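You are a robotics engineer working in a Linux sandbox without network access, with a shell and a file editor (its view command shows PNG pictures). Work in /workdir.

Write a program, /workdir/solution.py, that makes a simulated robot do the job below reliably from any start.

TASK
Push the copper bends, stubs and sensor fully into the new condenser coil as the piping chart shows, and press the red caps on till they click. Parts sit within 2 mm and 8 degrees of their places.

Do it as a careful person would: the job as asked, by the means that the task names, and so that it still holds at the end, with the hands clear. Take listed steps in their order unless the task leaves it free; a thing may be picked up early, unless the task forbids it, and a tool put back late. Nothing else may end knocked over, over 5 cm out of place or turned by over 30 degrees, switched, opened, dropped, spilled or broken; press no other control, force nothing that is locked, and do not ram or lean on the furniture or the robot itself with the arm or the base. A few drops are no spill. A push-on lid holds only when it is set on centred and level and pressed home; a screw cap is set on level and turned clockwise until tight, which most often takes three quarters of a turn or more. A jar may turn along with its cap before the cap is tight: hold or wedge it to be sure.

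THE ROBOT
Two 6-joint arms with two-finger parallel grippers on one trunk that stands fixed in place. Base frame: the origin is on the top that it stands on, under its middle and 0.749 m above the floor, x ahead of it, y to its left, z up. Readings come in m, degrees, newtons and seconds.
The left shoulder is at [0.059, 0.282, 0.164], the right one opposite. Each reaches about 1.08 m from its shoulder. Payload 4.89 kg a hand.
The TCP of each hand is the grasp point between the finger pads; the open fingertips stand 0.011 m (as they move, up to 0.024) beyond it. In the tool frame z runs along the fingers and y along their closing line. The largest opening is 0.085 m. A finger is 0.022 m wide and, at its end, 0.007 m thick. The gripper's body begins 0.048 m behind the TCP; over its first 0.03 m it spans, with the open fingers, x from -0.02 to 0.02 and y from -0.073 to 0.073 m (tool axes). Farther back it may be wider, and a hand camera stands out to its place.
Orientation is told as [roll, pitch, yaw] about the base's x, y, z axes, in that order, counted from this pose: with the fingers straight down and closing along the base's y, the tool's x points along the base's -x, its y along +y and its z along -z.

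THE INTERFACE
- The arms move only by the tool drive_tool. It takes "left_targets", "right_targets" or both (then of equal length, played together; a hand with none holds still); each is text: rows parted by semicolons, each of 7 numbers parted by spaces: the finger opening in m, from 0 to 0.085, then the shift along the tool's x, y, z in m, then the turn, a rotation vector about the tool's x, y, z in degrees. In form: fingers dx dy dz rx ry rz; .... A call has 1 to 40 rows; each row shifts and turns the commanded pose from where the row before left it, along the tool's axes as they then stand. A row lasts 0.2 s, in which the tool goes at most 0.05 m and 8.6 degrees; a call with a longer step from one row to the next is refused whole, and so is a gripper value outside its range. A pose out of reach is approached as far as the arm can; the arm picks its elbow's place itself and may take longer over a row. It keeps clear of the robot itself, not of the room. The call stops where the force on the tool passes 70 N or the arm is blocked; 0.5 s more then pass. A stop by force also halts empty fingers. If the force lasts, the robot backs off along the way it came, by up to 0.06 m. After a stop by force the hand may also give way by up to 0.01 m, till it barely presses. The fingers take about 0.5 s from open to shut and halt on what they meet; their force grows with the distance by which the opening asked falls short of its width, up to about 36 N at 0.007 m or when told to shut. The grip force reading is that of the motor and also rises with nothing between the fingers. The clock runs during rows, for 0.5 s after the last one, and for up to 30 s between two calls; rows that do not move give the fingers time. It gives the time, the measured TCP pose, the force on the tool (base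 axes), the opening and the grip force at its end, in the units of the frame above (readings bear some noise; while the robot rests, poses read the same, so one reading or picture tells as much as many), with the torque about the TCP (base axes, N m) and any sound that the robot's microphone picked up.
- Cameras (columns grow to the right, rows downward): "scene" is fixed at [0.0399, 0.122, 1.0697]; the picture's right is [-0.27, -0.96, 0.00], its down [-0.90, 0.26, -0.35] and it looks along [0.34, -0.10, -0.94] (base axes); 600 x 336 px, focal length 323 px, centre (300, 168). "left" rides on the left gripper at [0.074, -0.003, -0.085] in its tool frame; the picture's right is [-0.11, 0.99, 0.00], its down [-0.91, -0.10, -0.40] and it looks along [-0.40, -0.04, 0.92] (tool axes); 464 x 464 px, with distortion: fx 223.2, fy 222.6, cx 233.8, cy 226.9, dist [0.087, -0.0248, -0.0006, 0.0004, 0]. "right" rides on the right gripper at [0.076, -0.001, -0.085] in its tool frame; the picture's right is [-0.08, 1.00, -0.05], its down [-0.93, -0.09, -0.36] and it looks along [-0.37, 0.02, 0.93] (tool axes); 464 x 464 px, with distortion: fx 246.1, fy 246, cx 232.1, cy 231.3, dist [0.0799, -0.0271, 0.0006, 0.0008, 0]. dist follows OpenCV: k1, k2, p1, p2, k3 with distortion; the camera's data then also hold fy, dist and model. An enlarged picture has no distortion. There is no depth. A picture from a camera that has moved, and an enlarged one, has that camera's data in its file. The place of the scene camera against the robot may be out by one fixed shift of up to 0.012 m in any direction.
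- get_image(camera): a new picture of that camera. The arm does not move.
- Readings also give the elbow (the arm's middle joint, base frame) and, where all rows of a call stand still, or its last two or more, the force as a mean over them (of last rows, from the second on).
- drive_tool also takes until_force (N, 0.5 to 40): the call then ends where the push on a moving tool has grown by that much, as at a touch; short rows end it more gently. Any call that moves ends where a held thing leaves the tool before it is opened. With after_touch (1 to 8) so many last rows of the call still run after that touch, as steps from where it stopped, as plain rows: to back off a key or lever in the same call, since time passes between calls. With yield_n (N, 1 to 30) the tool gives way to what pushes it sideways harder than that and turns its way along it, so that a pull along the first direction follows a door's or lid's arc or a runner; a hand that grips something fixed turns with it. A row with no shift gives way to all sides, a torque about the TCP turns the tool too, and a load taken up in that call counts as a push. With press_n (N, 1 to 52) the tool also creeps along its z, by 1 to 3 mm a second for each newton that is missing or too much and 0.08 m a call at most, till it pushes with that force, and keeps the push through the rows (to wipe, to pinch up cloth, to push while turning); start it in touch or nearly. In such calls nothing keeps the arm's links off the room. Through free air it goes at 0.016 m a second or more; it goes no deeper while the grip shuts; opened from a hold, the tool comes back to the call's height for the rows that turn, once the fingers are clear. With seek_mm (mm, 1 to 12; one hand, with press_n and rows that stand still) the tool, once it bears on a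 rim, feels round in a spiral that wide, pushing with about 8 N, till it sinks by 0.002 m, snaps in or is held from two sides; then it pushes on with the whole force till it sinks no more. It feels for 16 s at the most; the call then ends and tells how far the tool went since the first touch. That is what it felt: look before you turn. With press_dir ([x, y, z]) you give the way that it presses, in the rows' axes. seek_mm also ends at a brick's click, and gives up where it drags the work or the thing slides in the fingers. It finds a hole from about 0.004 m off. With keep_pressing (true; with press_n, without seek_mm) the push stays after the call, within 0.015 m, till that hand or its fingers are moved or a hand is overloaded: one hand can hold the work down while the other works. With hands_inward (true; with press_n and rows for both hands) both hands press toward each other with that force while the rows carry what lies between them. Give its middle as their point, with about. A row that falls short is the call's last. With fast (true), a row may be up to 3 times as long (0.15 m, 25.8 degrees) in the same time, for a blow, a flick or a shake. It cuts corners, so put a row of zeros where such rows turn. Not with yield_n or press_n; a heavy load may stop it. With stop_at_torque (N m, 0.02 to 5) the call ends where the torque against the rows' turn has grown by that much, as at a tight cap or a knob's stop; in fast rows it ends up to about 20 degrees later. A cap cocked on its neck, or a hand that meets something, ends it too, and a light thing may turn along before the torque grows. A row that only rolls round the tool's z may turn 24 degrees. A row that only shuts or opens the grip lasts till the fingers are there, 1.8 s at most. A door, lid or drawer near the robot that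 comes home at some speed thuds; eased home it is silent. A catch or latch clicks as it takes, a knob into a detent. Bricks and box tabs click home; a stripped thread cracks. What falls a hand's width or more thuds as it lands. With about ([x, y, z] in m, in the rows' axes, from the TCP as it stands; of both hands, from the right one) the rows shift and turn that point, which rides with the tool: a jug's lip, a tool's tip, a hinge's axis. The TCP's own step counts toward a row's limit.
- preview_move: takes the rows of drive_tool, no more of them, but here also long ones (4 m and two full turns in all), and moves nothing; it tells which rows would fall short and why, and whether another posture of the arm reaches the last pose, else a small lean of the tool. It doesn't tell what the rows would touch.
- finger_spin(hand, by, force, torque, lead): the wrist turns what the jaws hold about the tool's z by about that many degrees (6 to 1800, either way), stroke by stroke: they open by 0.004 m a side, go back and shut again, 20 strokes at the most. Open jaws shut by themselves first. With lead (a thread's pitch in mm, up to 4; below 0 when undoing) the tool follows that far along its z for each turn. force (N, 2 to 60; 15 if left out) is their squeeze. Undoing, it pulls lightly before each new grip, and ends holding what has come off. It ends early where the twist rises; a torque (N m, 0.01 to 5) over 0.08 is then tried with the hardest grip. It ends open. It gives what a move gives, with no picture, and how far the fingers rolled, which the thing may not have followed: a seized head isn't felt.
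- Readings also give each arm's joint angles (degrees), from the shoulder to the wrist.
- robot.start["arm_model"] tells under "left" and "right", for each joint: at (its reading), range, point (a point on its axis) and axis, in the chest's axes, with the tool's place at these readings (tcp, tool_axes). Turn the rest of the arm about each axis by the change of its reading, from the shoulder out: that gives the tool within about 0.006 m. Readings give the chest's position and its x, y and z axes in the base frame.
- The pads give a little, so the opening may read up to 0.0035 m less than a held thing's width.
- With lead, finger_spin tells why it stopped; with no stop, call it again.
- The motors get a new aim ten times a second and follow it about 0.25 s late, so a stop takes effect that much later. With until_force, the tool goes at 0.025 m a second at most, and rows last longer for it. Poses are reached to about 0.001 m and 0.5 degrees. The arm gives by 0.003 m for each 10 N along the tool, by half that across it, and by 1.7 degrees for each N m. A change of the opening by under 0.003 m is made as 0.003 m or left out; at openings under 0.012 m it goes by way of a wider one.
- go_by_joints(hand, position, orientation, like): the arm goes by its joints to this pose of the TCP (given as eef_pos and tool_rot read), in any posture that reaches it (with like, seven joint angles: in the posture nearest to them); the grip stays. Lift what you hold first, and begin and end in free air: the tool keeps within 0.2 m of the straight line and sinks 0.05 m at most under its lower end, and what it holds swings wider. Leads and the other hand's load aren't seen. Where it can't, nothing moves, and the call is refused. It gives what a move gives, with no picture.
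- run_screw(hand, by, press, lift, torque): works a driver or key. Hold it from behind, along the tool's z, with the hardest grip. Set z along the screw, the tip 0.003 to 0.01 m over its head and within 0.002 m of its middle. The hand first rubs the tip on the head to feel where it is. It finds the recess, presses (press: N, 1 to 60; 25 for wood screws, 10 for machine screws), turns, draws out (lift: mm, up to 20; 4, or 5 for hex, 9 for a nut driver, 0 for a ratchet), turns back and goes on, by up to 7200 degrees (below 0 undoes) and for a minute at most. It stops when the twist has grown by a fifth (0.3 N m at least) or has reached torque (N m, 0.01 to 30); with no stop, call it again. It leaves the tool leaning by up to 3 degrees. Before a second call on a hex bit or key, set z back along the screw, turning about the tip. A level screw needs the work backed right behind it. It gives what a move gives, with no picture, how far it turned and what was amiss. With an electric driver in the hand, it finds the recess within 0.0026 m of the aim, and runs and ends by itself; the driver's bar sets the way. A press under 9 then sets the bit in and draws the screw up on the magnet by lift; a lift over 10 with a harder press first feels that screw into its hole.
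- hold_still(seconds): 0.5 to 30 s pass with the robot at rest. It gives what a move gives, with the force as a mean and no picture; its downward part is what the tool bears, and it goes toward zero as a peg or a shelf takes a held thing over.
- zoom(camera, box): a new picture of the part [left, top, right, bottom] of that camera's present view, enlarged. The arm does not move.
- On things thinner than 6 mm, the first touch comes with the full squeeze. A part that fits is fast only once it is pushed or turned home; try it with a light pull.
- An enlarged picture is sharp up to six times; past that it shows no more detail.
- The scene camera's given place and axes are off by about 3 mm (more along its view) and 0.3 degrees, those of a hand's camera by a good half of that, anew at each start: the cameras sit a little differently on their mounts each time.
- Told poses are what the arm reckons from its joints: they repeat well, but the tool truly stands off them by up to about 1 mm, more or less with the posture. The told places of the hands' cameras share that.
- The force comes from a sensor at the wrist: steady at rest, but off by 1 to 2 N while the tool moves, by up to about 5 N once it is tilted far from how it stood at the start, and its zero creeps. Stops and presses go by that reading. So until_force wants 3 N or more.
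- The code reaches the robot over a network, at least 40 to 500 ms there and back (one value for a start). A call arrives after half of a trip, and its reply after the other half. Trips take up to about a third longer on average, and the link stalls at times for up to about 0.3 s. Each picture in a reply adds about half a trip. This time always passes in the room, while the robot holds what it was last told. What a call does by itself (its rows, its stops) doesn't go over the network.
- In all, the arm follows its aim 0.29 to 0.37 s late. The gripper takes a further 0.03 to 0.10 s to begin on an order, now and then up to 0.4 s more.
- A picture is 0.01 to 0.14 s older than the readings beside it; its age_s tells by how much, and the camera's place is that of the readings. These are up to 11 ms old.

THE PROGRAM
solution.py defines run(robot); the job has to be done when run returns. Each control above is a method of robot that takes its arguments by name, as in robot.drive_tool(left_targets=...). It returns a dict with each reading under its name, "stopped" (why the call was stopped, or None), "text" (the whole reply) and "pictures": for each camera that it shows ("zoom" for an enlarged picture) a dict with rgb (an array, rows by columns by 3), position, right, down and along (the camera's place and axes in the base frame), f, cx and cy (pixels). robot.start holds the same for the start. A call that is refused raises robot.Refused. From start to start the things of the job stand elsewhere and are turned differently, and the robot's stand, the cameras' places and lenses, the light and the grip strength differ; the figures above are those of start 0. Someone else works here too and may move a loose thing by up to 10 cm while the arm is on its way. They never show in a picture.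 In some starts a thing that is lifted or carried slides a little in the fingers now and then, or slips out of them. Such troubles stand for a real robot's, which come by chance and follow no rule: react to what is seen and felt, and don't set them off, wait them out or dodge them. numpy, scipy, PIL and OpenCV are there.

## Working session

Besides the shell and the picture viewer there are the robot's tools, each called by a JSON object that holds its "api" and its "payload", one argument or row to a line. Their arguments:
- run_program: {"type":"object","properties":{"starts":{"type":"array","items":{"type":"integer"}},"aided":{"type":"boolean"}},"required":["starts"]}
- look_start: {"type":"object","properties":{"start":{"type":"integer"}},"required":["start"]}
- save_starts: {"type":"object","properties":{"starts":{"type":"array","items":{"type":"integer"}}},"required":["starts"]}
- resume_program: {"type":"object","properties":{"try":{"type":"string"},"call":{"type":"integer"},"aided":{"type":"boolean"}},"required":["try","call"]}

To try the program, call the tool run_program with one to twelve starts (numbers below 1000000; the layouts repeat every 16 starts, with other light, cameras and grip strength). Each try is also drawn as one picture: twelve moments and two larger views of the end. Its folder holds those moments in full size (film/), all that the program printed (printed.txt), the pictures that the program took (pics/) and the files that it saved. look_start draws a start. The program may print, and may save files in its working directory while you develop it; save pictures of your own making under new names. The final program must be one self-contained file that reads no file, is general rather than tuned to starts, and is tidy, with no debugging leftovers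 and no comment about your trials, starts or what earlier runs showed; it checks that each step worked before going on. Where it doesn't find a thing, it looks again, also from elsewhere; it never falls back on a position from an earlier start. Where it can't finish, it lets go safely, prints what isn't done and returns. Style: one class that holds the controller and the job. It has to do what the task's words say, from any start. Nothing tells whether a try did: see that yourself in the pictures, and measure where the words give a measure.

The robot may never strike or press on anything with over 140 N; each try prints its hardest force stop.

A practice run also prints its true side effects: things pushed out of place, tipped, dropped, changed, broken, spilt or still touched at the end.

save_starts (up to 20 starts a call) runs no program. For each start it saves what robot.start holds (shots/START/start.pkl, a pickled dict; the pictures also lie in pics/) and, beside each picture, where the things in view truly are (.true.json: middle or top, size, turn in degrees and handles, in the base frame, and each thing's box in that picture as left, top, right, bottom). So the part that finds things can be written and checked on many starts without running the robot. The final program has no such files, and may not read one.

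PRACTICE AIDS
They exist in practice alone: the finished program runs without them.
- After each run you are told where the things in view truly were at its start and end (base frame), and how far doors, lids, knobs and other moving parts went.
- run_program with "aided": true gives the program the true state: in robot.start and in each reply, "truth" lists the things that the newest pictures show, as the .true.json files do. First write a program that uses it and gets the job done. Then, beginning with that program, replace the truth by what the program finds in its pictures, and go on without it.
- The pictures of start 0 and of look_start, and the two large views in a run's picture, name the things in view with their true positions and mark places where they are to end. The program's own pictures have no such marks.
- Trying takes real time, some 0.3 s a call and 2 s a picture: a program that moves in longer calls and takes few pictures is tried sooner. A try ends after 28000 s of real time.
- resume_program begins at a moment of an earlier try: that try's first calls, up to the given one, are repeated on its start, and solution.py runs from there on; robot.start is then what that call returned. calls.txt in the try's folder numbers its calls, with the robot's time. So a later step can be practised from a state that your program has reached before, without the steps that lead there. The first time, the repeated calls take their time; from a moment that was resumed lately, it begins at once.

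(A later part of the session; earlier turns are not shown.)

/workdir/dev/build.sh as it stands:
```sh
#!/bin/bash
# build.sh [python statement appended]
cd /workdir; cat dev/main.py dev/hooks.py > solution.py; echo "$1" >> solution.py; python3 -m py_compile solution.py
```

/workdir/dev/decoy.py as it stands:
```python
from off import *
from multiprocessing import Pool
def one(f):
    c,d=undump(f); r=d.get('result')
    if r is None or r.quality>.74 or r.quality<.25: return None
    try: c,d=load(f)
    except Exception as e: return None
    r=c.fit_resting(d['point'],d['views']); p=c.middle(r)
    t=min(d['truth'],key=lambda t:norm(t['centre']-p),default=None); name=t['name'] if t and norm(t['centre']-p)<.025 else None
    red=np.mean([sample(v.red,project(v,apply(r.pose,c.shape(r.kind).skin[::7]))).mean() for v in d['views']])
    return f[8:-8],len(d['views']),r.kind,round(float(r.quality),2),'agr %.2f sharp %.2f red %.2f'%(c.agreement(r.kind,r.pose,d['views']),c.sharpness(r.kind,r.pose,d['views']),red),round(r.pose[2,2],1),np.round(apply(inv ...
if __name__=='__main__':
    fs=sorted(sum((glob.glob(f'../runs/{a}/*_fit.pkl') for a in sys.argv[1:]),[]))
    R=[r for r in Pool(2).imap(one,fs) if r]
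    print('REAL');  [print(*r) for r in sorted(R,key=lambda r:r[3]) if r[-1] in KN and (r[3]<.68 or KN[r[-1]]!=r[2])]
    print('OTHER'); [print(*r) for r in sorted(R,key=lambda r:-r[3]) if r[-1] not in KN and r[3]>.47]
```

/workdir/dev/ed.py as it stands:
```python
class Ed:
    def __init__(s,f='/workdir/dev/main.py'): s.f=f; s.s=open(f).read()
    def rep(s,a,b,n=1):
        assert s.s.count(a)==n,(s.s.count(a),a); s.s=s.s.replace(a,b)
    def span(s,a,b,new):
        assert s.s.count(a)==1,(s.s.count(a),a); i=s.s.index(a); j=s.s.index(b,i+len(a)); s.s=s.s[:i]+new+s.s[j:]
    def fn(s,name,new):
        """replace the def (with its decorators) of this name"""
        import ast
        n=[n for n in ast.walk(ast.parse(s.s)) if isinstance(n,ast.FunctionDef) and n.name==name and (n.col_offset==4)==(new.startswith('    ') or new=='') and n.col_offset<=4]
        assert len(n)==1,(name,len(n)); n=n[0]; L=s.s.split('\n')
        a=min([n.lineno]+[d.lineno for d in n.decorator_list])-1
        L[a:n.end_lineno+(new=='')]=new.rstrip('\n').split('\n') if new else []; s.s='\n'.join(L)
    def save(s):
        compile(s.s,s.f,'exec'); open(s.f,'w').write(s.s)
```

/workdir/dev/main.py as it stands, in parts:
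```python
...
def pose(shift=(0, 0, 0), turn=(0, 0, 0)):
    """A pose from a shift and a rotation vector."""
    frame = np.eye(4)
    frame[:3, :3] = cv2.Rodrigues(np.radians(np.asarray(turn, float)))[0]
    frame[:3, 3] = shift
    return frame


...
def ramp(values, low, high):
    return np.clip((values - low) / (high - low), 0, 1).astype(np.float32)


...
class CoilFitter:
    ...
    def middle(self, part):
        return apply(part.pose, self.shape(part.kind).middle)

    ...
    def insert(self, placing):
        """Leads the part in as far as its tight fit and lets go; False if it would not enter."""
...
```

```bash
cd /workdir/dev; cp main.py main_v10.py; cat > /tmp/e.py <<'E'
import sys; sys.path.insert(0,'/workdir/dev')
from ed import Ed
e=Ed()
e.rep('''        """The part that close views show at the point; rather one that rests on something."""''',
'''        """The part that close views show at the point; rather one that rests in a likely way."""''')
e.rep('''            return fit.quality - 0.12 * ramp(afloat, 0.0012, 0.004) - 3 * norm((self.middle(fit) - point)[:2])
''','''            on_its_head = fit.kind != "cap" and fit.pose[2, 2] < -0.9
            return (fit.quality - 0.12 * ramp(afloat, 0.0012, 0.004) - 0.08 * on_its_head
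                    - 3 * norm((self.middle(fit) - point)[:2]))
''')
e.rep('''                if fit.quality > 0.7 and abs(fit.pose[2, 2]) > 0.95:
                    break
''','''                upright = abs(fit.pose[2, 2]) if fit.kind == "cap" else fit.pose[2, 2]
                if fit.quality > 0.7 and upright > 0.95:
                    break
''')
e.rep('''        if fit.quality < 0.5:
            part.quality = 0
''','''        if fit.quality < (0.6 if self.outlying(fit) else 0.5):
            part.quality = 0
''')
e.rep('''    def survey(self):
''','''    def outlying(self, part):
        """Whether the part lies out among the bench's other things, some of which resemble parts."""
        return abs(part.pose[1, 3] - self.work[1, 3]) > 0.42

    def survey(self):
''')
e.rep('''                   + 5 * max(0.6 - part.quality, 0) + 2 * (abs(part.pose[1, 3] - self.work[1, 3]) > 0.42)
''','''                   + 5 * max(0.6 - part.quality, 0) + 2 * self.outlying(part)
''')
e.save()
E
python3 /tmp/e.py; awk 'length>110' main.py; time python3 decoy.py '018_*' '021_*' '022_*' 2>&1 | cut -c1-170
```

```text
REAL
018_start48/040 2 sensor 0.53 agr 0.58 sharp 0.49 red 0.18 1.0 [57. 76. 21.] blue coil sensor
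018_start48/095 2 sensor 0.53 agr 0.59 sharp 0.48 red 0.18 1.0 [57. 76. 21.] blue coil sensor
018_start48/041 3 sensor 0.59 agr 0.64 sharp 0.55 red 0.25 1.0 [57. 76. 21.] blue coil sensor
018_start46/034 2 collared 0.61 agr 0.61 sharp 0.60 red 0.26 1.0 [ 42. -52.  32.] collared gas stub
018_start46/035 3 collared 0.63 agr 0.62 sharp 0.65 red 0.24 1.0 [ 42. -52.  32.] collared gas stub
018_start48/096 3 sensor 0.63 agr 0.68 sharp 0.58 red 0.27 1.0 [57. 76. 21.] blue coil sensor
018_start46/037 2 sensor 0.65 agr 0.62 sharp 0.68 red 0.29 1.0 [ 63. 198.  22.] blue coil sensor
018_start62/036 2 collared 0.67 agr 0.67 sharp 0.66 red 0.00 1.0 [ 42. -53.  33.] collared gas stub
018_start62/037 3 collared 0.67 agr 0.70 sharp 0.64 red 0.01 1.0 [ 42. -52.  33.] collared gas stub
OTHER
022_start69/030 2 necked 0.55 agr 0.60 sharp 0.51 red 0.41 -0.2 [-52. 471.   8.] None
022_start69/020 3 necked 0.54 agr 0.59 sharp 0.50 red 0.39 -0.1 [-52. 473.   7.] None
022_start69/019 2 necked 0.53 agr 0.58 sharp 0.49 red 0.44 -0.1 [-52. 473.   7.] None
022_start69/050 3 necked 0.53 agr 0.58 sharp 0.49 red 0.43 -0.0 [-52. 473.   7.] None
022_start69/031 3 necked 0.52 agr 0.59 sharp 0.47 red 0.45 -0.0 [-51. 469.   7.] None
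022_start69/049 2 necked 0.52 agr 0.54 sharp 0.51 red 0.47 0.4 [-52. 470.  14.] None
018_start48/055 2 necked 0.51 agr 0.48 sharp 0.53 red 0.96 -0.1 [-95. 458.   7.] None
018_start48/056 3 necked 0.51 agr 0.48 sharp 0.54 red 0.95 -0.1 [-94. 459.   8.] None
018_start48/083 2 necked 0.48 agr 0.48 sharp 0.48 red 0.96 -0.0 [-95. 458.   7.] None
018_start48/084 3 necked 0.48 agr 0.48 sharp 0.48 red 0.96 -0.0 [-95. 458.   7.] red test plug
018_start58/043 2 necked 0.48 agr 0.47 sharp 0.50 red 0.94 -0.0 [-76. 502.   6.] None
018_start58/044 3 necked 0.48 agr 0.47 sharp 0.49 red 0.95 -0.0 [-76. 502.   6.] None
real	2m34.966s
user	5m0.467s
sys	0m3.592s
```

```bash
cd /workdir/dev; ./build.sh "MAXT=2500; MAXSET=7"; cat resume_tail.py >> ../solution.py; python3 -m py_compile ../solution.py
```

```text
(no output)
```

{"api": "resume_program", "payload": {
  "try": "020_start69",
  "call": 420,
  "aided": true
}}

```text
start 69: the program crashed; ended at 995 s after 93 calls; force stops 0; side effects: none; picture: runs/023_start69/film.png
truly, at the start (base frame, m): short return bend middle [0.461, 0.008, 0.019], turned -64.0 degrees; short return bend middle [0.358, 0.323, 0.019], turned -152.0 degrees; short return bend middle [0.188, -0.043, 0.019], turned 149.0 degrees; short return bend middle [0.45, -0.103, 0.019], turned 99.0 degrees; short return bend middle [0.406, -0.178, 0.019], turned -131.0 degrees; short return bend middle [0.46, -0.357, 0.019], turned -128.0 degrees; short return bend middle [0.222, -0.145, 0.006], turned -69.0 degrees; short return bend middle [0.178, -0.323, 0.019], turned 78.0 degrees; tall crossover bend middle [0.37, 0.217, 0.035], turned -92.0 degrees; collared gas stub middle [0.276, 0.072, 0.033], turned 10.0 degrees;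 tall crossover bend middle [0.341, -0.387, 0.035], turned -94.0 degrees; necked liquid stub middle [0.216, -0.219, 0.022], turned 82.0 degrees; collared gas stub middle [0.289, -0.527, 0.025], turned 110.0 degrees; blue coil sensor middle [0.208, 0.051, 0.021], turned 31.0 degrees; red dust cap middle [0.252, -0.033, 0.009], turned 0.0 degrees; red dust cap middle [0.259, -0.314, 0.009], turned 152.0 degrees
truly, at the end (base frame, m): short return bend middle [0.319, 0.073, 0.105], turned -33.0 degrees; short return bend middle [0.304, 0.035, 0.105], turned -93.0 degrees; short return bend middle [0.302, -0.269, 0.105], turned 147.0 degrees; short return bend middle [0.307, -0.176, 0.105], turned 147.0 degrees; short return bend middle [0.318, -0.231, 0.105], turned -93.0 degrees; short return bend middle [0.315, -0.02, 0.105], turned 147.0 degrees; short return bend middle [0.312, -0.067, 0.105], turned -153.0 degrees; short return bend middle [0.309, -0.129, 0.105], turned 27.0 degrees; tall crossover bend middle [0.37, 0.217, 0.035], turned -92.0 degrees; necked liquid stub middle [0.239, 0.282, 0.022], turned 9.0 degrees; collared gas stub middle [0.276, 0.072, 0.033], turned 10.0 degrees; tall crossover bend middle [0.341, -0.387, 0.035], turned -94.0 degrees; necked liquid stub middle [0.216, -0.219, 0.022], turned 82.0 degrees; collared gas stub middle [0.289, -0.527, 0.025], turned 110.0 degrees; blue coil sensor middle [0.208, 0.051, 0.021], turned 31.0 degrees; red dust cap middle [0.259, -0.314, 0.009], turned 152.0 degrees
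8
Traceback (most recent call last):
  File "solution.py", line 1957, in run
    print(sum(s.home for s in d.slots)); raise KeyError
                                         ^^^^^^^^^^^^^^
KeyError
```

```bash
cd /workdir/dev; grep -v "^    S" ../runs/023_start69/log.txt | cut -c1-170 | head -50; time python3 sim.py 0 16 2>&1 | cut -c1-200 | tail -30
```

```text
survey 8 call 25 cpu 16.2
HANDLE short [ 504.  -380.8   13.7] call 25 t 822.0 cpu 18
  fit 9 2 q 0.93 short at [ 506.9 -386.9    6.9] tilt 92.6 ERR [-0.1  1.1 -0.1] truetilt 95 dyaw 1.4
  fit 10 3 q 0.94 short at [ 506.7 -386.8    6.4] tilt 92.5 ERR [-0.3  1.2 -0.6] truetilt 95 dyaw 1.4
  DRAG right tooltilt 0 [ -0. -40.   0.] call 31
  feel [0.1 0.2 5.1] [0.0, -0.1, -0.2]
HANDLE short [ 506.7 -414.8    6.4] call 39 t 885.2 cpu 37
  fit 11 2 q 0.96 short at [ 508.  -420.6    5.4] tilt 90.0 ERR [-0.   0.4 -0.6] truetilt 90 dyaw 0.2
  fit 12 3 q 0.95 short at [ 508.  -420.6    5.4] tilt 90.8 ERR [-0.   0.4 -0.6] truetilt 90 dyaw 0.5
  pick right w 43.2 cost 5.4 tooltilt 61 room 11.2 q [-42.  28. 118.  95.  50.  28.] call 45
  picked 43.5 t 914.3
  held 13 q 0.93 foot moved [-0.7  0.7  1.2] [-3.6 -1.2 -0.3] short at [ 435.9 -138.5  221.2] tilt 28.9 ERR [-0.1  0.5 -0.8] truetilt 28 dyaw 0.5
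  SETDOWN [541.  111.2  -0.3] upright call 56
  feel [-0.5 -0.2  6. ] [0.2, 1.6, 1.1]
HANDLE short [541.  111.2  18. ] call 61 t 935.7 cpu 48
  fit 14 2 q 0.94 short at [540.5 111.   17.8] tilt 0.4 ERR [-0.5  0.  -1.2] truetilt 0 dyaw 0.6
  pick left w 12.0 cost 0.3 tooltilt 0 room 16.7 q [ 19.  23. 110. 133.  90. -40.] call 66
  picked 12.5 t 959.5
  held 15 q 0.90 foot moved [-0.2 -0.3 -0.7] [0.5 0.3 0.1] short at [432.7 -64.5 209.9] tilt 0.6 ERR [-0.3 -0.5 -0.1] truetilt 1 dyaw 0.2
  insert front 4-back 4 tooltilt 1 room 14.4 call 78
  feel [-0.2 -0.3  0.4] [-0.4, 0.3, 1.5]
  press short left from [ 0.4  0.  -0.5] to [-0.6  1.1 -1. ] [-6.1, 4.9, 50.3] 
1: home 17 y -0.03 t 818 cpu 18 drops 0 downs 0
0: home 17 y -0.01 t 827 cpu 19 drops 0 downs 0
2: home 17 y -0.03 t 810 cpu 18 drops 0 downs 0
3: home 17 y -0.16 t 839 cpu 19 drops 0 downs 0
4: home 17 y -0.01 t 884 cpu 59 drops 0 downs 2
     slow short 21s
6: home 17 y -0.04 t 823 cpu 17 drops 0 downs 0
5: home 17 y -0.10 t 887 cpu 100 drops 0 downs 2
     slow short 29s
     slow short 17s
     slow cap 15s
8: home 17 y -0.06 t 828 cpu 17 drops 0 downs 0
9: home 17 y -0.15 t 823 cpu 20 drops 0 downs 0
7: home 17 y -0.09 t 923 cpu 63 drops 0 downs 2
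     slow short 22s
11: home 17 y -0.28 t 846 cpu 20 drops 0 downs 0
12: home 17 y -0.07 t 820 cpu 18 drops 0 downs 0
10: home 17 y -0.15 t 879 cpu 71 drops 0 downs 2
     slow short 26s
14: home 17 y -0.16 t 802 cpu 18 drops 0 downs 0
     survey views 10
13: home 17 y -0.06 t 891 cpu 53 drops 0 downs 2
     slow short 19s
15: home 17 y 0.01 t 808 cpu 18 drops 0 downs 0
real	4m45.479s
user	7m20.731s
sys	1m47.317s
```

```bash
cd /workdir; cp dev/main.py solution.py; cp dev/main.py dev/main_v11.py; python3 -m py_compile solution.py; awk 'length>110' solution.py; grep -n -i -E "open\(|pickle|truth|debug|TODO|start [0-9]" solution.py; python3 -m pyflakes solution.py 2>&1 | head
```

```text
python3.13: No module named pyflakes
```

{"api": "run_program", "payload": {
  "starts": [76,77,78,79,80,81,82,83,84,85,86,87]
}}

```text
start 76: the program ran to its end; ended at 1307 s after 661 calls; force stops 0; side effects: none; picture: runs/024_start76/film.png
truly, at the start (base frame, m): short return bend middle [0.248, 0.199, 0.009], turned -19.0 degrees; short return bend middle [0.315, 0.347, 0.009], turned 81.0 degrees; short return bend middle [0.255, 0.024, 0.009], turned -62.0 degrees; short return bend middle [0.415, -0.037, 0.009], turned -131.0 degrees; short return bend middle [0.237, -0.188, 0.009], turned 12.0 degrees; short return bend middle [0.212, -0.47, 0.009], turned 151.0 degrees; short return bend middle [0.203, -0.348, 0.009], turned -109.0 degrees; short return bend middle [0.389, -0.452, 0.009], turned 14.0 degrees; tall crossover bend middle [0.402, 0.235, 0.025], turned -94.0 degrees; necked liquid stub middle [0.346, 0.187, 0.02], turned 145.0 degrees; collared gas stub middle [0.24, 0.081, 0.016], turned 20.0 degrees; tall crossover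 bend middle [0.36, -0.374, 0.025], turned -94.0 degrees; necked liquid stub middle [0.479, -0.303, 0.013], turned -103.0 degrees; collared gas stub middle [0.43, -0.258, 0.016], turned 112.0 degrees; blue coil sensor middle [0.417, 0.08, 0.011], turned 62.0 degrees; red dust cap middle [0.453, -0.1, 0.0], turned 22.0 degrees
truly, at the end (base frame, m): short return bend middle [0.333, 0.063, 0.093], turned 86.0 degrees; short return bend middle [0.349, 0.1, 0.093], turned -34.0 degrees; short return bend middle [0.342, 0.009, 0.093], turned -34.0 degrees; short return bend middle [0.326, -0.232, 0.093], turned 146.0 degrees; short return bend middle [0.339, -0.036, 0.093], turned 26.0 degrees; short return bend middle [0.335, -0.097, 0.093], turned -154.0 degrees; short return bend middle [0.332, -0.142, 0.093], turned 146.0 degrees; short return bend middle [0.342, -0.196, 0.093], turned 86.0 degrees; tall crossover bend middle [0.343, 0.009, 0.102], turned -124.0 degrees; tall crossover bend middle [0.332, -0.142, 0.102], turned -124.0 degrees; collared gas stub middle [0.316, -0.194, 0.1], turned 111.0 degrees; red dust cap middle [0.359, 0.061, 0.121], turned -162.0 degrees; red dust cap middle [0.316, -0.194, 0.121], turned 140.0 degrees; blue test plug middle [0.397, 0.569, -0.002], turned 78.0 degrees; yellow test plug middle [0.295, 0.531, -0.002], turned 35.0 degrees; brown test plug middle [0.467, 0.633, -0.002], turned 138.0 degrees
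Setback: the necked stub has slipped
Setback: the cap has slipped
All parts are pressed home.

start 77: the program ran to its end; ended at 1055 s after 602 calls; force stops 0; side effects: none; picture: runs/024_start77/film.png
truly, at the start (base frame, m): short return bend middle [0.391, 0.364, 0.011], turned 37.0 degrees; short return bend middle [0.555, 0.224, 0.011], turned 68.0 degrees; short return bend middle [0.247, 0.111, -0.002], turned 92.0 degrees; short return bend middle [0.418, -0.03, 0.011], turned -42.0 degrees; short return bend middle [0.429, -0.099, 0.011], turned -66.0 degrees; short return bend middle [0.354, -0.474, 0.011], turned -9.0 degrees; short return bend middle [0.206, -0.314, 0.011], turned 21.0 degrees; short return bend middle [0.226, -0.136, 0.011], turned -30.0 degrees; tall crossover bend middle [0.355, 0.246, 0.027], turned -88.0 degrees; necked liquid stub middle [0.244, 0.048, 0.014], turned -8.0 degrees; collared gas stub middle [0.522, 0.335, 0.017], turned 112.0 degrees; tall crossover bend middle [0.375, -0.364, 0.027], turned -88.0 degrees; necked liquid stub middle [0.419, -0.186, 0.014], turned -90.0 degrees; collared gas stub middle [0.54, -0.457, 0.017], turned -67.0 degrees; blue coil sensor middle [0.406, -0.157, 0.013], turned 74.0 degrees; red dust cap middle [0.43, 0.105, 0.001], turned -154.0 degrees
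truly, at the end (base frame, m): short return bend middle [0.318, 0.017, 0.097], turned -28.0 degrees; short return bend middle [0.316, 0.11, 0.097], turned -28.0 degrees; short return bend middle [0.304, 0.071, 0.097], turned -88.0 degrees; short return bend middle [0.326, -0.23, 0.097], turned -28.0 degrees; short return bend middle [0.32, -0.03, 0.097], turned 32.0 degrees; short return bend middle [0.339, -0.192, 0.097], turned -88.0 degrees; short return bend middle [0.323, -0.138, 0.097], turned 152.0 degrees; short return bend middle [0.322, -0.092, 0.097], turned 32.0 degrees; tall crossover bend middle [0.319, 0.017, 0.105], turned 62.0 degrees; necked liquid stub middle [0.334, -0.052, 0.1], turned 15.0 degrees; collared gas stub middle [0.33, 0.071, 0.103], turned 78.0 degrees; tall crossover bend middle [0.323, -0.138, 0.105], turned 62.0 degrees; necked liquid stub middle [0.308, -0.069, 0.1], turned -71.0 degrees; collared gas stub middle [0.312, -0.192, 0.103], turned -71.0 degrees; blue coil sensor middle [0.279, -0.062, 0.085], turned 28.0 degrees; red dust cap middle [0.33, 0.071, 0.124], turned -123.0 degrees
All parts are pressed home.

start 78: the program ran to its end; ended at 1208 s after 605 calls; force stops 0; side effects: none; picture: runs/024_start78/film.png
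truly, at the start (base frame, m): short return bend middle [0.387, 0.22, 0.016], turned 128.0 degrees; short return bend middle [0.115, 0.06, 0.016], turned 5.0 degrees; short return bend middle [0.423, 0.039, 0.016], turned 126.0 degrees; short return bend middle [0.358, -0.019, 0.016], turned -120.0 degrees; short return bend middle [0.398, -0.407, 0.016], turned -80.0 degrees; short return bend middle [0.443, -0.557, 0.016], turned -91.0 degrees; short return bend middle [0.384, -0.093, 0.016], turned 124.0 degrees; short return bend middle [0.289, -0.584, 0.016], turned 19.0 degrees; tall crossover bend middle [0.261, 0.145, 0.032], turned -87.0 degrees; necked liquid stub middle [0.395, 0.109, 0.019], turned -167.0 degrees; collared gas stub middle [0.131, -0.037, 0.022], turned -107.0 degrees; tall crossover bend middle [0.296, -0.464, 0.032], turned -87.0 degrees; necked liquid stub middle [0.329, -0.344, 0.019], turned -6.0 degrees; collared gas stub middle [0.279, -0.211, 0.03], turned 134.0 degrees; blue coil sensor middle [0.285, 0.039, 0.018], turned 121.0 degrees; red dust cap middle [0.335, -0.124, 0.005], turned -26.0 degrees
truly, at the end (base frame, m): short return bend middle [0.224, 0.01, 0.103], turned 153.0 degrees; short return bend middle [0.213, -0.029, 0.103], turned -87.0 degrees; short return bend middle [0.229, -0.084, 0.103], turned 153.0 degrees; short return bend middle [0.256, -0.294, 0.103], turned 93.0 degrees; short return bend middle [0.236, -0.193, 0.103], turned 33.0 degrees; short return bend middle [0.239, -0.24, 0.103], turned -27.0 degrees; short return bend middle [0.232, -0.13, 0.103], turned -147.0 degrees; short return bend middle [0.244, -0.334, 0.103], turned -27.0 degrees; tall crossover bend middle [0.23, -0.083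, 0.111], turned 63.0 degrees; necked liquid stub middle [0.221, -0.17, 0.106], turned 153.0 degrees; collared gas stub middle [0.229, -0.296, 0.109], turned -101.0 degrees; tall crossover bend middle [0.239, -0.24, 0.111], turned -117.0 degrees; necked liquid stub middle [0.247, -0.153, 0.106], turned 15.0 degrees; collared gas stub middle [0.24, -0.028, 0.109], turned 139.0 degrees; blue coil sensor middle [0.192, -0.165, 0.091], turned 128.0 degrees; red dust cap middle [0.229, -0.296, 0.131], turned 38.0 degrees
Setback: the sensor is gone on a closer look
All parts are pressed home.

start 79: the program ran to its end; ended at 1060 s after 580 calls; force stops 1, the hardest at 87 N; side effects: none; picture: runs/024_start79/film.png
truly, at the start (base frame, m): short return bend middle [0.2, 0.138, 0.017], turned 37.0 degrees; short return bend middle [0.459, 0.201, 0.017], turned -145.0 degrees; short return bend middle [0.206, 0.429, 0.017], turned 19.0 degrees; short return bend middle [0.495, 0.267, 0.017], turned -148.0 degrees; short return bend middle [0.308, -0.419, 0.017], turned 37.0 degrees; short return bend middle [0.249, -0.324, 0.017], turned -29.0 degrees; short return bend middle [0.373, -0.423, 0.017], turned 155.0 degrees; short return bend middle [0.564, -0.359, 0.017], turned -179.0 degrees; tall crossover bend middle [0.346, 0.32, 0.033], turned -84.0 degrees; collared gas stub middle [0.208, 0.277, 0.023], turned 172.0 degrees; tall crossover bend middle [0.414, -0.286, 0.033], turned -84.0 degrees; necked liquid stub middle [0.445, -0.382, 0.02], turned -38.0 degrees; collared gas stub middle [0.459, -0.037, 0.023], turned -59.0 degrees; blue coil sensor middle [0.491, 0.128, 0.019], turned 26.0 degrees; red dust cap middle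 [0.252, 0.03, 0.006], turned 109.0 degrees; red dust cap middle [0.436, 0.011, 0.006], turned -62.0 degrees
truly, at the end (base frame, m): short return bend middle [0.332, 0.044, 0.104], turned 36.0 degrees; short return bend middle [0.327, 0.091, 0.104], turned 156.0 degrees; short return bend middle [0.316, 0.184, 0.104], turned -24.0 degrees; short return bend middle [0.307, 0.143, 0.104], turned 96.0 degrees; short return bend middle [0.339, -0.019, 0.104], turned 36.0 degrees; short return bend middle [0.355, -0.159, 0.104], turned -24.0 degrees; short return bend middle [0.344, -0.065, 0.104], turned 156.0 degrees; short return bend middle [0.364, -0.119, 0.104], turned 96.0 degrees; tall crossover bend middle [0.327, 0.09, 0.112], turned 66.0 degrees; necked liquid stub middle [0.348, 0.022, 0.107], turned 104.0 degrees; collared gas stub middle [0.334, 0.146, 0.11], turned 178.0 degrees; tall crossover bend middle [0.344, -0.066, 0.112], turned 66.0 degrees; necked liquid stub middle [0.323, 0.003, 0.107], turned -59.0 degrees; collared gas stub middle [0.337, -0.121, 0.11], turned -48.0 degrees; blue coil sensor middle [0.294, 0.008, 0.092], turned 35.0 degrees; red dust cap middle [0.337, -0.121, 0.132], turned 87.0 degrees
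All parts are pressed home.

start 80: the program ran to its end; ended at 1159 s after 640 calls; force stops 0; side effects: none; picture: runs/024_start80/film.png
truly, at the start (base frame, m): short return bend middle [0.48, 0.374, 0.01], turned -121.0 degrees; short return bend middle [0.541, 0.283, 0.01], turned 82.0 degrees; short return bend middle [0.208, 0.332, 0.01], turned 121.0 degrees; short return bend middle [0.413, 0.41, 0.01], turned 75.0 degrees; short return bend middle [0.439, -0.16, 0.01], turned -117.0 degrees; short return bend middle [0.436, -0.428, 0.01], turned -75.0 degrees; short return bend middle [0.197, -0.427, 0.01], turned 73.0 degrees; short return bend middle [0.482, -0.335, 0.01], turned 116.0 degrees; tall crossover bend middle [0.374, 0.302, 0.026], turned -93.0 degrees; collared gas stub middle [0.444, 0.158, 0.017], turned -113.0 degrees; tall crossover bend middle [0.353, -0.319, 0.026], turned -92.0 degrees; necked liquid stub middle [0.365, -0.396, 0.014], turned -8.0 degrees; collared gas stub middle [0.343, -0.43, 0.017], turned -91.0 degrees; blue coil sensor middle [0.379, 0.061, 0.012], turned 63.0 degrees; red dust cap middle [0.239, -0.09, 0.0], turned -61.0 degrees; red dust cap middle [0.446, -0.279, 0.0], turned 8.0 degrees
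truly, at the end (base frame, m): short return bend middle [0.324, 0.158, 0.096], turned 148.0 degrees; short return bend middle [0.31, 0.12, 0.096], turned 88.0 degrees; short return bend middle [0.322, 0.065, 0.096], turned 148.0 degrees; short return bend middle [0.32, 0.019, 0.096], turned 28.0 degrees; short return bend middle [0.313, -0.183, 0.096], turned 148.0 degrees; short return bend middle [0.328, -0.145, 0.096], turned 88.0 degrees; short return bend middle [0.316, -0.09, 0.096], turned 148.0 degrees; short return bend middle [0.318, -0.043, 0.096], turned -152.0 degrees; tall crossover bend middle [0.322, 0.065, 0.105], turned -122.0 degrees; collared gas stub middle [0.337, 0.119, 0.103], turned -113.0 degrees; tall crossover bend middle [0.317, -0.09, 0.105], turned -122.0 degrees; collared gas stub middle [0.301, -0.144, 0.103], turned -96.0 degrees; red dust cap middle [0.337, 0.119, 0.124], turned 48.0 degrees; red dust cap middle [0.301, -0.144, 0.124], turned 11.0 degrees; black test plug middle [0.39, 0.512, -0.002], turned 100.0 degrees; blue test plug middle [0.281, 0.6, -0.002], turned 52.0 degrees
Setback: the cap has slipped
All parts are pressed home.

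start 81: the program ran to its end; ended at 1175 s after 637 calls; force stops 0; side effects: none; picture: runs/024_start81/film.png
truly, at the start (base frame, m): short return bend middle [0.618, 0.343, 0.018], turned -126.0 degrees; short return bend middle [0.228, 0.119, 0.018], turned -139.0 degrees; short return bend middle [0.313, 0.387, 0.018], turned -147.0 degrees; short return bend middle [0.214, 0.259, 0.018], turned 117.0 degrees; short return bend middle [0.291, -0.227, 0.018], turned 114.0 degrees; short return bend middle [0.443, -0.431, 0.018], turned -47.0 degrees; short return bend middle [0.584, -0.284, 0.018], turned 115.0 degrees; short return bend middle [0.658, -0.35, 0.018], turned 78.0 degrees; tall crossover bend middle [0.38, 0.276, 0.033], turned -85.0 degrees; necked liquid stub middle [0.431, 0.052, 0.021], turned 1.0 degrees; collared gas stub middle [0.545, 0.274, 0.024], turned 130.0 degrees; tall crossover bend middle [0.431, -0.332, 0.033], turned -85.0 degrees; necked liquid stub middle [0.617, -0.374, 0.021], turned -52.0 degrees; collared gas stub middle [0.464, -0.055, 0.024], turned -107.0 degrees; blue coil sensor middle [0.29, 0.019, 0.02], turned 51.0 degrees; red dust cap middle [0.296, -0.116, 0.008], turned 91.0 degrees
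truly, at the end (base frame, m): short return bend middle [0.356, 0.043, 0.101], turned 155.0 degrees; short return bend middle [0.36, -0.002, 0.101], turned -145.0 degrees; short return bend middle [0.348, 0.132, 0.101], turned 155.0 degrees; short return bend middle [0.339, 0.094, 0.101], turned 95.0 degrees; short return bend middle [0.376, -0.195, 0.101], turned 155.0 degrees; short return bend middle [0.386, -0.157, 0.101], turned -85.0 degrees; short return bend middle [0.365, -0.061, 0.101], turned -145.0 degrees; short return bend middle [0.369, -0.106, 0.101], turned -25.0 degrees; tall crossover bend middle [0.356, 0.043, 0.109], turned 65.0 degrees; necked liquid stub middle [0.431, 0.052, 0.021], turned 1.0 degrees; collared gas stub middle [0.365, 0.096, 0.107], turned -114.0 degrees; tall crossover bend middle [0.369, -0.106, 0.109], turned 65.0 degrees; necked liquid stub middle [0.35, -0.04, 0.104], turned -112.0 degrees; collared gas stub middle [0.36, -0.159, 0.107], turned -102.0 degrees; red dust cap middle [0.296, -0.116, 0.008], turned 91.0 degrees; red dust cap middle [0.457, 0.083, 0.008], turned -62.0 degrees
 a part
Setback: the left hand has no clear way
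Setback: the left hand has no clear way
Setback: the right hand gets no view of a part
Setback: the right hand gets no view of a part
Setback: the left hand has no clear way
Setback: the bench could not be looked over
Setback: the bench could not be looked over
Setback: the bench could not be looked over
Setback: the right hand gets no view of a part
Setback: the bench could not be looked over
Setback: the left hand has no clear way
Setback: the right hand gets no view of a part
Setback: the left hand has no clear way
Setback: the right hand gets no view of a part
Setback: the left hand has no clear way
Setback: the right hand gets no view of a part
Setback: the left hand has no clear way
Setback: the right hand gets no view of a part
Setback: the bench could not be looked over
Setback: the bench could not be looked over
Setback: the right hand gets no view of a part
Setback: the left hand has no clear way
Setback: the right hand gets no view of a part
Setback: the bench could not be looked over
Setback: the bench could not be looked over
Setback: the left hand has no clear way
Setback: the right hand gets no view of a part
Setback: the right hand gets no view of a part
Setback: the left hand has no clear way
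Setback: the left hand has no clear way
Setback: the right hand gets no view of a part
Setback: the bench could not be looked over
Setback: the bench could not be looked over
Setback: the bench could not be looked over
Setback: the right hand gets no view of a part
Setback: the bench could not be looked over
Setback: the left hand has no clear way
Setback: the right hand gets no view of a part
Setback: the left hand has no clear way
Setback: the right hand gets no view of a part
Setback: the left hand has no clear way
Setback: the right hand gets no view of a part
Setback: the left hand has no clear way
Setback: the right hand gets no view of a part
Setback: the bench could not be looked over
Setback: the bench could not be looked over
Setback: the left hand has no clear way
Setback: the right hand gets no view of a part
Setback: the left hand has no clear way
Setback: the bench could not be looked over
Setback: the bench could not be looked over
Setback: the right hand gets no view of a part
Setback: the left hand has no clear way
Setback: the right hand gets no view of a part
Setback: the bench could not be looked over
Not done: cap at front 11, cap at back 2, necked stub at back 6, sensor at the well

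start 82: the program ran to its end; ended at 1179 s after 616 calls; force stops 1, the hardest at 70 N; side effects: none; picture: runs/024_start82/film.png
truly, at the start (base frame, m): short return bend middle [0.223, 0.166, 0.015], turned 36.0 degrees; short return bend middle [0.361, 0.354, 0.015], turned -13.0 degrees; short return bend middle [0.409, 0.16, 0.015], turned -44.0 degrees; short return bend middle [0.412, 0.014, 0.019], turned -141.0 degrees; short return bend middle [0.276, 0.025, 0.015], turned 100.0 degrees; short return bend middle [0.592, -0.289, 0.015], turned -74.0 degrees; short return bend middle [0.432, -0.421, 0.015], turned -49.0 degrees; short return bend middle [0.505, -0.163, 0.015], turned 136.0 degrees; tall crossover bend middle [0.384, 0.274, 0.03], turned -87.0 degrees; necked liquid stub middle [0.466, 0.382, 0.018], turned -95.0 degrees; collared gas stub middle [0.467, -0.071, 0.021], turned 51.0 degrees; tall crossover bend middle [0.414, -0.335, 0.03], turned -87.0 degrees; necked liquid stub middle [0.515, -0.045, 0.018], turned -103.0 degrees; collared gas stub middle [0.514, -0.284, 0.021], turned 109.0 degrees; red dust cap middle [0.28, 0.369, 0.005], turned -121.0 degrees; red dust cap middle [0.252, -0.309, 0.005], turned -125.0 degrees
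truly, at the end (base frame, m): short return bend middle [0.336, 0.097, 0.1], turned -87.0 degrees; short return bend middle [0.347, 0.135, 0.1], turned -27.0 degrees; short return bend middle [0.351, 0.044, 0.1], turned -27.0 degrees; short return bend middle [0.357, -0.063, 0.1], turned -147.0 degrees; short return bend middle [0.354, -0.002, 0.1], turned -147.0 degrees; short return bend middle [0.359, -0.109, 0.1], turned -27.0 degrees; short return bend middle [0.375, -0.162, 0.1], turned -87.0 degrees; short return bend middle [0.364, -0.2, 0.1], turned 153.0 degrees; tall crossover bend middle [0.352, 0.044, 0.108], turned 63.0 degrees; tall crossover bend middle [0.359, -0.109, 0.108], turned 63.0 degrees; necked liquid stub middle [0.342, -0.041, 0.103], turned -68.0 degrees; collared gas stub middle [0.349, -0.163, 0.106], turned 109.0 degrees; red dust cap middle [0.362, 0.098, 0.127], turned -119.0 degrees; red dust cap middle [0.349, -0.163, 0.127], turned -132.0 degrees; blue test plug middle [0.356, 0.532, 0.003], turned 108.0 degrees; brown test plug middle [0.324, 0.687, 0.003], turned 125.0 degrees
Setback: the fingers missed the cap
All parts are pressed home.

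start 83: the program ran to its end; ended at 1315 s after 583 calls; force stops 0; side effects: none; picture: runs/024_start83/film.png
truly, at the start (base frame, m): short return bend middle [0.457, 0.25, 0.012], turned -68.0 degrees; short return bend middle [0.247, -0.002, 0.012], turned -75.0 degrees; short return bend middle [0.429, -0.023, 0.012], turned -111.0 degrees; short return bend middle [0.563, 0.105, 0.012], turned -26.0 degrees; short return bend middle [0.238, -0.089, 0.012], turned -62.0 degrees; short return bend middle [0.424, -0.199, 0.012], turned -122.0 degrees; short return bend middle [0.441, -0.297, 0.012], turned -159.0 degrees; short return bend middle [0.562, -0.503, 0.012], turned -155.0 degrees; tall crossover bend middle [0.403, 0.141, 0.029], turned -95.0 degrees; necked liquid stub middle [0.32, 0.241, 0.016], turned 140.0 degrees; collared gas stub middle [0.44, -0.127, 0.019], turned -156.0 degrees; tall crossover bend middle [0.351, -0.466, 0.029], turned -95.0 degrees; necked liquid stub middle [0.201, -0.256, 0.016], turned 70.0 degrees; collared gas stub middle [0.238, -0.299, 0.019], turned -110.0 degrees; blue coil sensor middle [0.496, -0.092, 0.014], turned -180.0 degrees; red dust cap middle [0.504, 0.046, 0.002], turned -63.0 degrees
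truly, at the end (base frame, m): short return bend middle [0.348, 0.014, 0.1], turned -35.0 degrees; short return bend middle [0.331, -0.024, 0.1], turned 85.0 degrees; short return bend middle [0.339, -0.08, 0.1], turned 145.0 degrees; short return bend middle [0.318, -0.331, 0.1], turned -35.0 degrees; short return bend middle [0.336, -0.128, 0.1], turned 25.0 degrees; short return bend middle [0.33, -0.19, 0.1], turned -155.0 degrees; short return bend middle [0.326, -0.237, 0.1], turned 145.0 degrees; short return bend middle [0.335, -0.293, 0.1], turned -95.0 degrees; tall crossover bend middle [0.34, -0.08, 0.108], turned -125.0 degrees; necked liquid stub middle [0.347, -0.152, 0.104], turned 94.0 degrees; collared gas stub middle [0.308, -0.291, 0.106], turned -160.0 degrees; tall crossover bend middle [0.326, -0.237, 0.108], turned -125.0 degrees; necked liquid stub middle [0.319, -0.165, 0.104], turned 107.0 degrees; blue coil sensor middle [0.29, -0.156, 0.088], turned 174.0 degrees; red dust cap middle [0.358, -0.027, 0.128], turned -69.0 degrees; red dust cap middle [0.308, -0.291, 0.128], turned -178.0 degrees
All parts are pressed home.

start 84: the program ran to its end; ended at 1223 s after 635 calls; force stops 1, the hardest at 85 N; side effects: none; picture: runs/024_start84/film.png
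truly, at the start (base frame, m): short return bend middle [0.34, 0.39, 0.012], turned 124.0 degrees; short return bend middle [0.221, 0.237, 0.012], turned -62.0 degrees; short return bend middle [0.395, 0.061, 0.012], turned -9.0 degrees; short return bend middle [0.409, -0.035, 0.012], turned 88.0 degrees; short return bend middle [0.399, -0.414, 0.012], turned -131.0 degrees; short return bend middle [0.357, -0.024, 0.012], turned -75.0 degrees; short return bend middle [0.139, -0.291, 0.012], turned -130.0 degrees; tall crossover bend middle [0.355, 0.285, 0.027], turned -95.0 degrees; collared gas stub middle [0.445, 0.127, 0.018], turned -36.0 degrees; tall crossover bend middle [0.304, -0.323, 0.027], turned -95.0 degrees; red dust cap middle [0.45, -0.245, 0.002], turned -27.0 degrees; piping chart middle [0.564, 0.0, 0.124], turned -99.0 degrees; black test plug middle [0.41, 0.444, 0.0], turned 38.0 degrees
truly, at the end (base frame, m): short return bend middle [0.3, 0.149, 0.095], turned 145.0 degrees; short return bend middle [0.284, 0.113, 0.095], turned 85.0 degrees; short return bend middle [0.289, -0.143, 0.095], turned -95.0 degrees; short return bend middle [0.273, -0.179, 0.095], turned 145.0 degrees; tall crossover bend middle [0.293, 0.06, 0.103], turned -125.0 degrees; collared gas stub middle [0.31, 0.111, 0.101], turned -40.0 degrees; red dust cap middle [0.31, 0.111, 0.122], turned -159.0 degrees; brown test plug middle [0.359, 0.644, 0.0], turned 115.0 degrees; blue test plug middle [0.315, 0.607, 0.0], turned 130.0 degrees; black test plug middle [0.41, 0.444, 0.0], turned 38.0 degrees; red test plug middle [0.276, 0.446, 0.0], turned 130.0 degrees; yellow test plug middle [0.189, 0.63, 0.0], turned 53.0 degrees; green test plug middle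 [0.179, 0.477, 0.0], turned 28.0 degrees
Setback: what looked like a necked stub is none on a closer look
Setback: what looked like a necked stub is none on a closer look
All parts are pressed home.

start 85: the program ran to its end; ended at 1429 s after 730 calls; force stops 0; side effects: none; picture: runs/024_start85/film.png
truly, at the start (base frame, m): short return bend middle [0.461, 0.008, 0.019], turned -64.0 degrees; short return bend middle [0.358, 0.323, 0.019], turned -152.0 degrees; short return bend middle [0.188, -0.043, 0.019], turned 149.0 degrees; short return bend middle [0.45, -0.103, 0.019], turned 99.0 degrees; short return bend middle [0.406, -0.178, 0.019], turned -131.0 degrees; short return bend middle [0.46, -0.357, 0.019], turned -128.0 degrees; short return bend middle [0.222, -0.145, 0.006], turned -69.0 degrees; tall crossover bend middle [0.37, 0.217, 0.035], turned -92.0 degrees; collared gas stub middle [0.276, 0.072, 0.033], turned 10.0 degrees; tall crossover bend middle [0.341, -0.387, 0.035], turned -94.0 degrees; red dust cap middle [0.252, -0.033, 0.009], turned 0.0 degrees; red dust cap middle [0.259, -0.314, 0.009], turned 152.0 degrees; piping chart middle [0.585, -0.189, 0.123], turned -92.0 degrees; black test plug middle [0.414, 0.4, 0.007], turned 65.0 degrees
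truly, at the end (base frame, m): short return bend middle [0.319, 0.073, 0.105], turned -33.0 degrees; short return bend middle [0.304, 0.035, 0.105], turned -93.0 degrees; short return bend middle [0.302, -0.269, 0.105], turned 147.0 degrees; short return bend middle [0.312, -0.067, 0.105], turned -153.0 degrees; short return bend middle [0.307, -0.176, 0.105], turned 147.0 degrees; short return bend middle [0.318, -0.231, 0.105], turned -93.0 degrees; short return bend middle [0.314, -0.02, 0.105], turned -33.0 degrees; short return bend middle [0.31, -0.129, 0.105], turned 27.0 degrees; tall crossover bend middle [0.315, -0.02, 0.114], turned -123.0 degrees; necked liquid stub middle [0.325, -0.091, 0.109], turned 27.0 degrees; tall crossover bend middle [0.307, -0.176, 0.114], turned -123.0 degrees; necked liquid stub middle [0.297, -0.105, 0.109], turned 31.0 degrees; collared gas stub middle [0.291, -0.23, 0.112], turned 107.0 degrees; blue coil sensor middle [0.269, -0.097, 0.094], turned 27.0 degrees; red dust cap middle [0.331, 0.034, 0.133], turned 1.0 degrees; red dust cap middle [0.291, -0.23, 0.133], turned 32.0 degrees
Setback: the short bend has slipped
Setback: the fingers missed the short bend
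All parts are pressed home.

start 86: the program ran to its end; ended at 1267 s after 643 calls; force stops 0; side effects: none; picture: runs/024_start86/film.png
truly, at the start (base frame, m): short return bend middle [0.233, 0.184, 0.011], turned -9.0 degrees; short return bend middle [0.467, 0.147, 0.011], turned -46.0 degrees; short return bend middle [0.372, 0.373, 0.011], turned -131.0 degrees; short return bend middle [0.194, -0.246, 0.011], turned 135.0 degrees; short return bend middle [0.174, -0.289, 0.011], turned -171.0 degrees; short return bend middle [0.42, -0.464, 0.011], turned -21.0 degrees; tall crossover bend middle [0.402, 0.258, 0.027], turned -97.0 degrees; necked liquid stub middle [0.581, 0.222, 0.015], turned -174.0 degrees; collared gas stub middle [0.511, 0.304, 0.018], turned -23.0 degrees; tall crossover bend middle [0.33, -0.347, 0.027], turned -97.0 degrees; red dust cap middle [0.259, 0.144, 0.002], turned -154.0 degrees; red dust cap middle [0.475, 0.008, 0.002], turned -128.0 degrees; piping chart middle [0.577, -0.081, 0.119], turned -97.0 degrees; black test plug middle [0.425, 0.494, 0.0], turned 140.0 degrees; brown test plug middle [0.514, 0.658, 0.0], turned 70.0 degrees; red test plug middle [0.363, 0.47, 0.0], turned 60.0 degrees
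truly, at the end (base frame, m): short return bend middle [0.325, 0.09, 0.096], turned 83.0 degrees; short return bend middle [0.327, -0.009, 0.096], turned 23.0 degrees; short return bend middle [0.332, 0.036, 0.096], turned -37.0 degrees; short return bend middle [0.343, 0.126, 0.096], turned 143.0 degrees; short return bend middle [0.303, -0.205, 0.096], turned 143.0 degrees; short return bend middle [0.32, -0.07, 0.096], turned -157.0 degrees; short return bend middle [0.314, -0.114, 0.096], turned -37.0 degrees; short return bend middle [0.321, -0.169, 0.096], turned 83.0 degrees; tall crossover bend middle [0.332, 0.036, 0.104], turned 53.0 degrees; necked liquid stub middle [0.337, -0.033, 0.099], turned 124.0 degrees; collared gas stub middle [0.351, 0.087, 0.102], turned 56.0 degrees; tall crossover bend middle [0.314, -0.115, 0.104], turned -127.0 degrees; red dust cap middle [0.351, 0.087, 0.123], turned -162.0 degrees; red dust cap middle [0.295, -0.166, 0.123], turned -134.0 degrees; blue test plug middle [0.389, 0.576, 0.0], turned 81.0 degrees; black test plug middle [0.425, 0.494, 0.0], turned 140.0 degrees
Setback: the tall bend has slipped
All parts are pressed home.

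start 87: the program ran to its end; ended at 1196 s after 667 calls; force stops 0; side effects: none; picture: runs/024_start87/film.png
truly, at the start (base frame, m): short return bend middle [0.306, 0.325, 0.016], turned 92.0 degrees; short return bend middle [0.554, 0.252, 0.016], turned -22.0 degrees; short return bend middle [0.246, 0.168, 0.016], turned 103.0 degrees; short return bend middle [0.25, -0.021, 0.016], turned 36.0 degrees; short return bend middle [0.272, -0.513, 0.016], turned -47.0 degrees; short return bend middle [0.409, -0.196, 0.004], turned -47.0 degrees; short return bend middle [0.419, -0.298, 0.016], turned -13.0 degrees; short return bend middle [0.499, -0.454, 0.016], turned 145.0 degrees; tall crossover bend middle [0.403, 0.209, 0.031], turned -94.0 degrees; necked liquid stub middle [0.454, 0.071, 0.019], turned -156.0 degrees; collared gas stub middle [0.248, 0.041, 0.022], turned -107.0 degrees; tall crossover bend middle [0.364, -0.4, 0.031], turned -94.0 degrees; necked liquid stub middle [0.422, -0.129, 0.019], turned 55.0 degrees; collared gas stub middle [0.254, -0.207, 0.022], turned 167.0 degrees; blue coil sensor middle [0.43, -0.013, 0.018], turned 110.0 degrees; red dust cap middle [0.484, 0.116, 0.006], turned -25.0 degrees
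truly, at the end (base frame, m): short return bend middle [0.351, 0.071, 0.099], turned 146.0 degrees; short return bend middle [0.336, 0.035, 0.099], turned 86.0 degrees; short return bend middle [0.345, -0.018, 0.099], turned 146.0 degrees; short return bend middle [0.33, -0.256, 0.099], turned -34.0 degrees; short return bend middle [0.345, -0.22, 0.099], turned 86.0 degrees; short return bend middle [0.343, -0.063, 0.099], turned -154.0 degrees; short return bend middle [0.338, -0.123, 0.099], turned 26.0 degrees; short return bend middle [0.336, -0.167, 0.099], turned 146.0 degrees; tall crossover bend middle [0.345, -0.018, 0.107], turned -124.0 degrees; necked liquid stub middle [0.354, -0.086, 0.102], turned -134.0 degrees; tall crossover bend middle [0.335, -0.167, 0.107], turned -124.0 degrees; necked liquid stub middle [0.327, -0.099, 0.102], turned 18.0 degrees; collared gas stub middle [0.32, -0.219, 0.105], turned -106.0 degrees; red dust cap middle [0.362, 0.033, 0.126], turned -32.0 degrees; red dust cap middle [0.32, -0.219, 0.126], turned 124.0 degrees; brown test plug middle [0.372, 0.597, 0.004], turned 68.0 degrees
Setback: the fingers missed the cap
All parts are pressed home.
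```

```bash
cd /workdir/runs/024_start81; ls; head -12 printed.txt; wc -l printed.txt; grep -n "" calls.txt | cut -c1-150 | sed -n '440,500p'
```

```text
calls.txt
film
film.png
pics
printed.txt
solution.py
Setback: what looked like a necked stub is none on a closer look
Setback: what looked like a necked stub is none on a closer look
Setback: the necked stub is gone on a closer look
Setback: what looked like a necked stub is none on a closer look
Setback: what looked like a necked stub is none on a closer look
Setback: the right hand has no clear way
Setback: the left hand has no clear way
Setback: the bench could not be looked over
Setback: the right hand gets no view of a part
Setback: the bench could not be looked over
Setback: the right hand gets no view of a part
Setback: the right hand gets no view of a part
68 printed.txt
440:440 761.2 s zoom
441:441 764.5 s drive_tool
442:442 765.8 s drive_tool
443:443 767.5 s drive_tool
444:444 769.0 s drive_tool
445:445 769.1 s zoom
446:446 771.7 s drive_tool
447:447 771.8 s zoom
448:448 773.7 s drive_tool
449:449 775.5 s drive_tool
450:450 778.9 s drive_tool
451:451 780.2 s drive_tool
452:452 781.3 s drive_tool
453:453 782.6 s drive_tool
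454:454 783.5 s drive_tool
455:455 785.7 s drive_tool
456:456 788.2 s drive_tool
457:457 789.9 s drive_tool
458:458 791.2 s drive_tool
459:459 792.5 s drive_tool
460:460 793.4 s drive_tool
461:461 794.3 s drive_tool
462:462 798.0 s drive_tool
463:463 798.0 s zoom
464:464 802.2 s drive_tool
465:465 802.3 s zoom
466:466 809.3 s drive_tool
467:467 809.4 s zoom
468:468 818.3 s drive_tool
469:469 821.0 s drive_tool
470:470 822.2 s drive_tool
471:471 822.3 s zoom
472:472 826.4 s drive_tool
473:473 826.5 s zoom
474:474 836.4 s drive_tool
475:475 836.5 s zoom
476:476 845.6 s drive_tool
477:477 847.3 s drive_tool
478:478 848.6 s drive_tool
479:479 848.7 s get_image
480:480 850.5 s drive_tool
481:481 850.6 s get_image
482:482 852.4 s drive_tool
483:483 852.5 s get_image
484:484 855.1 s drive_tool
485:485 855.2 s get_image
486:486 857.0 s drive_tool
487:487 857.1 s get_image
488:488 859.9 s drive_tool
489:489 860.0 s get_image
490:490 865.4 s drive_tool
491:491 865.5 s get_image
492:492 867.4 s drive_tool
493:493 867.5 s get_image
494:494 869.3 s drive_tool
495:495 869.4 s get_image
496:496 871.2 s drive_tool
497:497 871.3 s get_image
498:498 873.3 s drive_tool
499:499 873.4 s get_image
500:500 876.3 s drive_tool
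```

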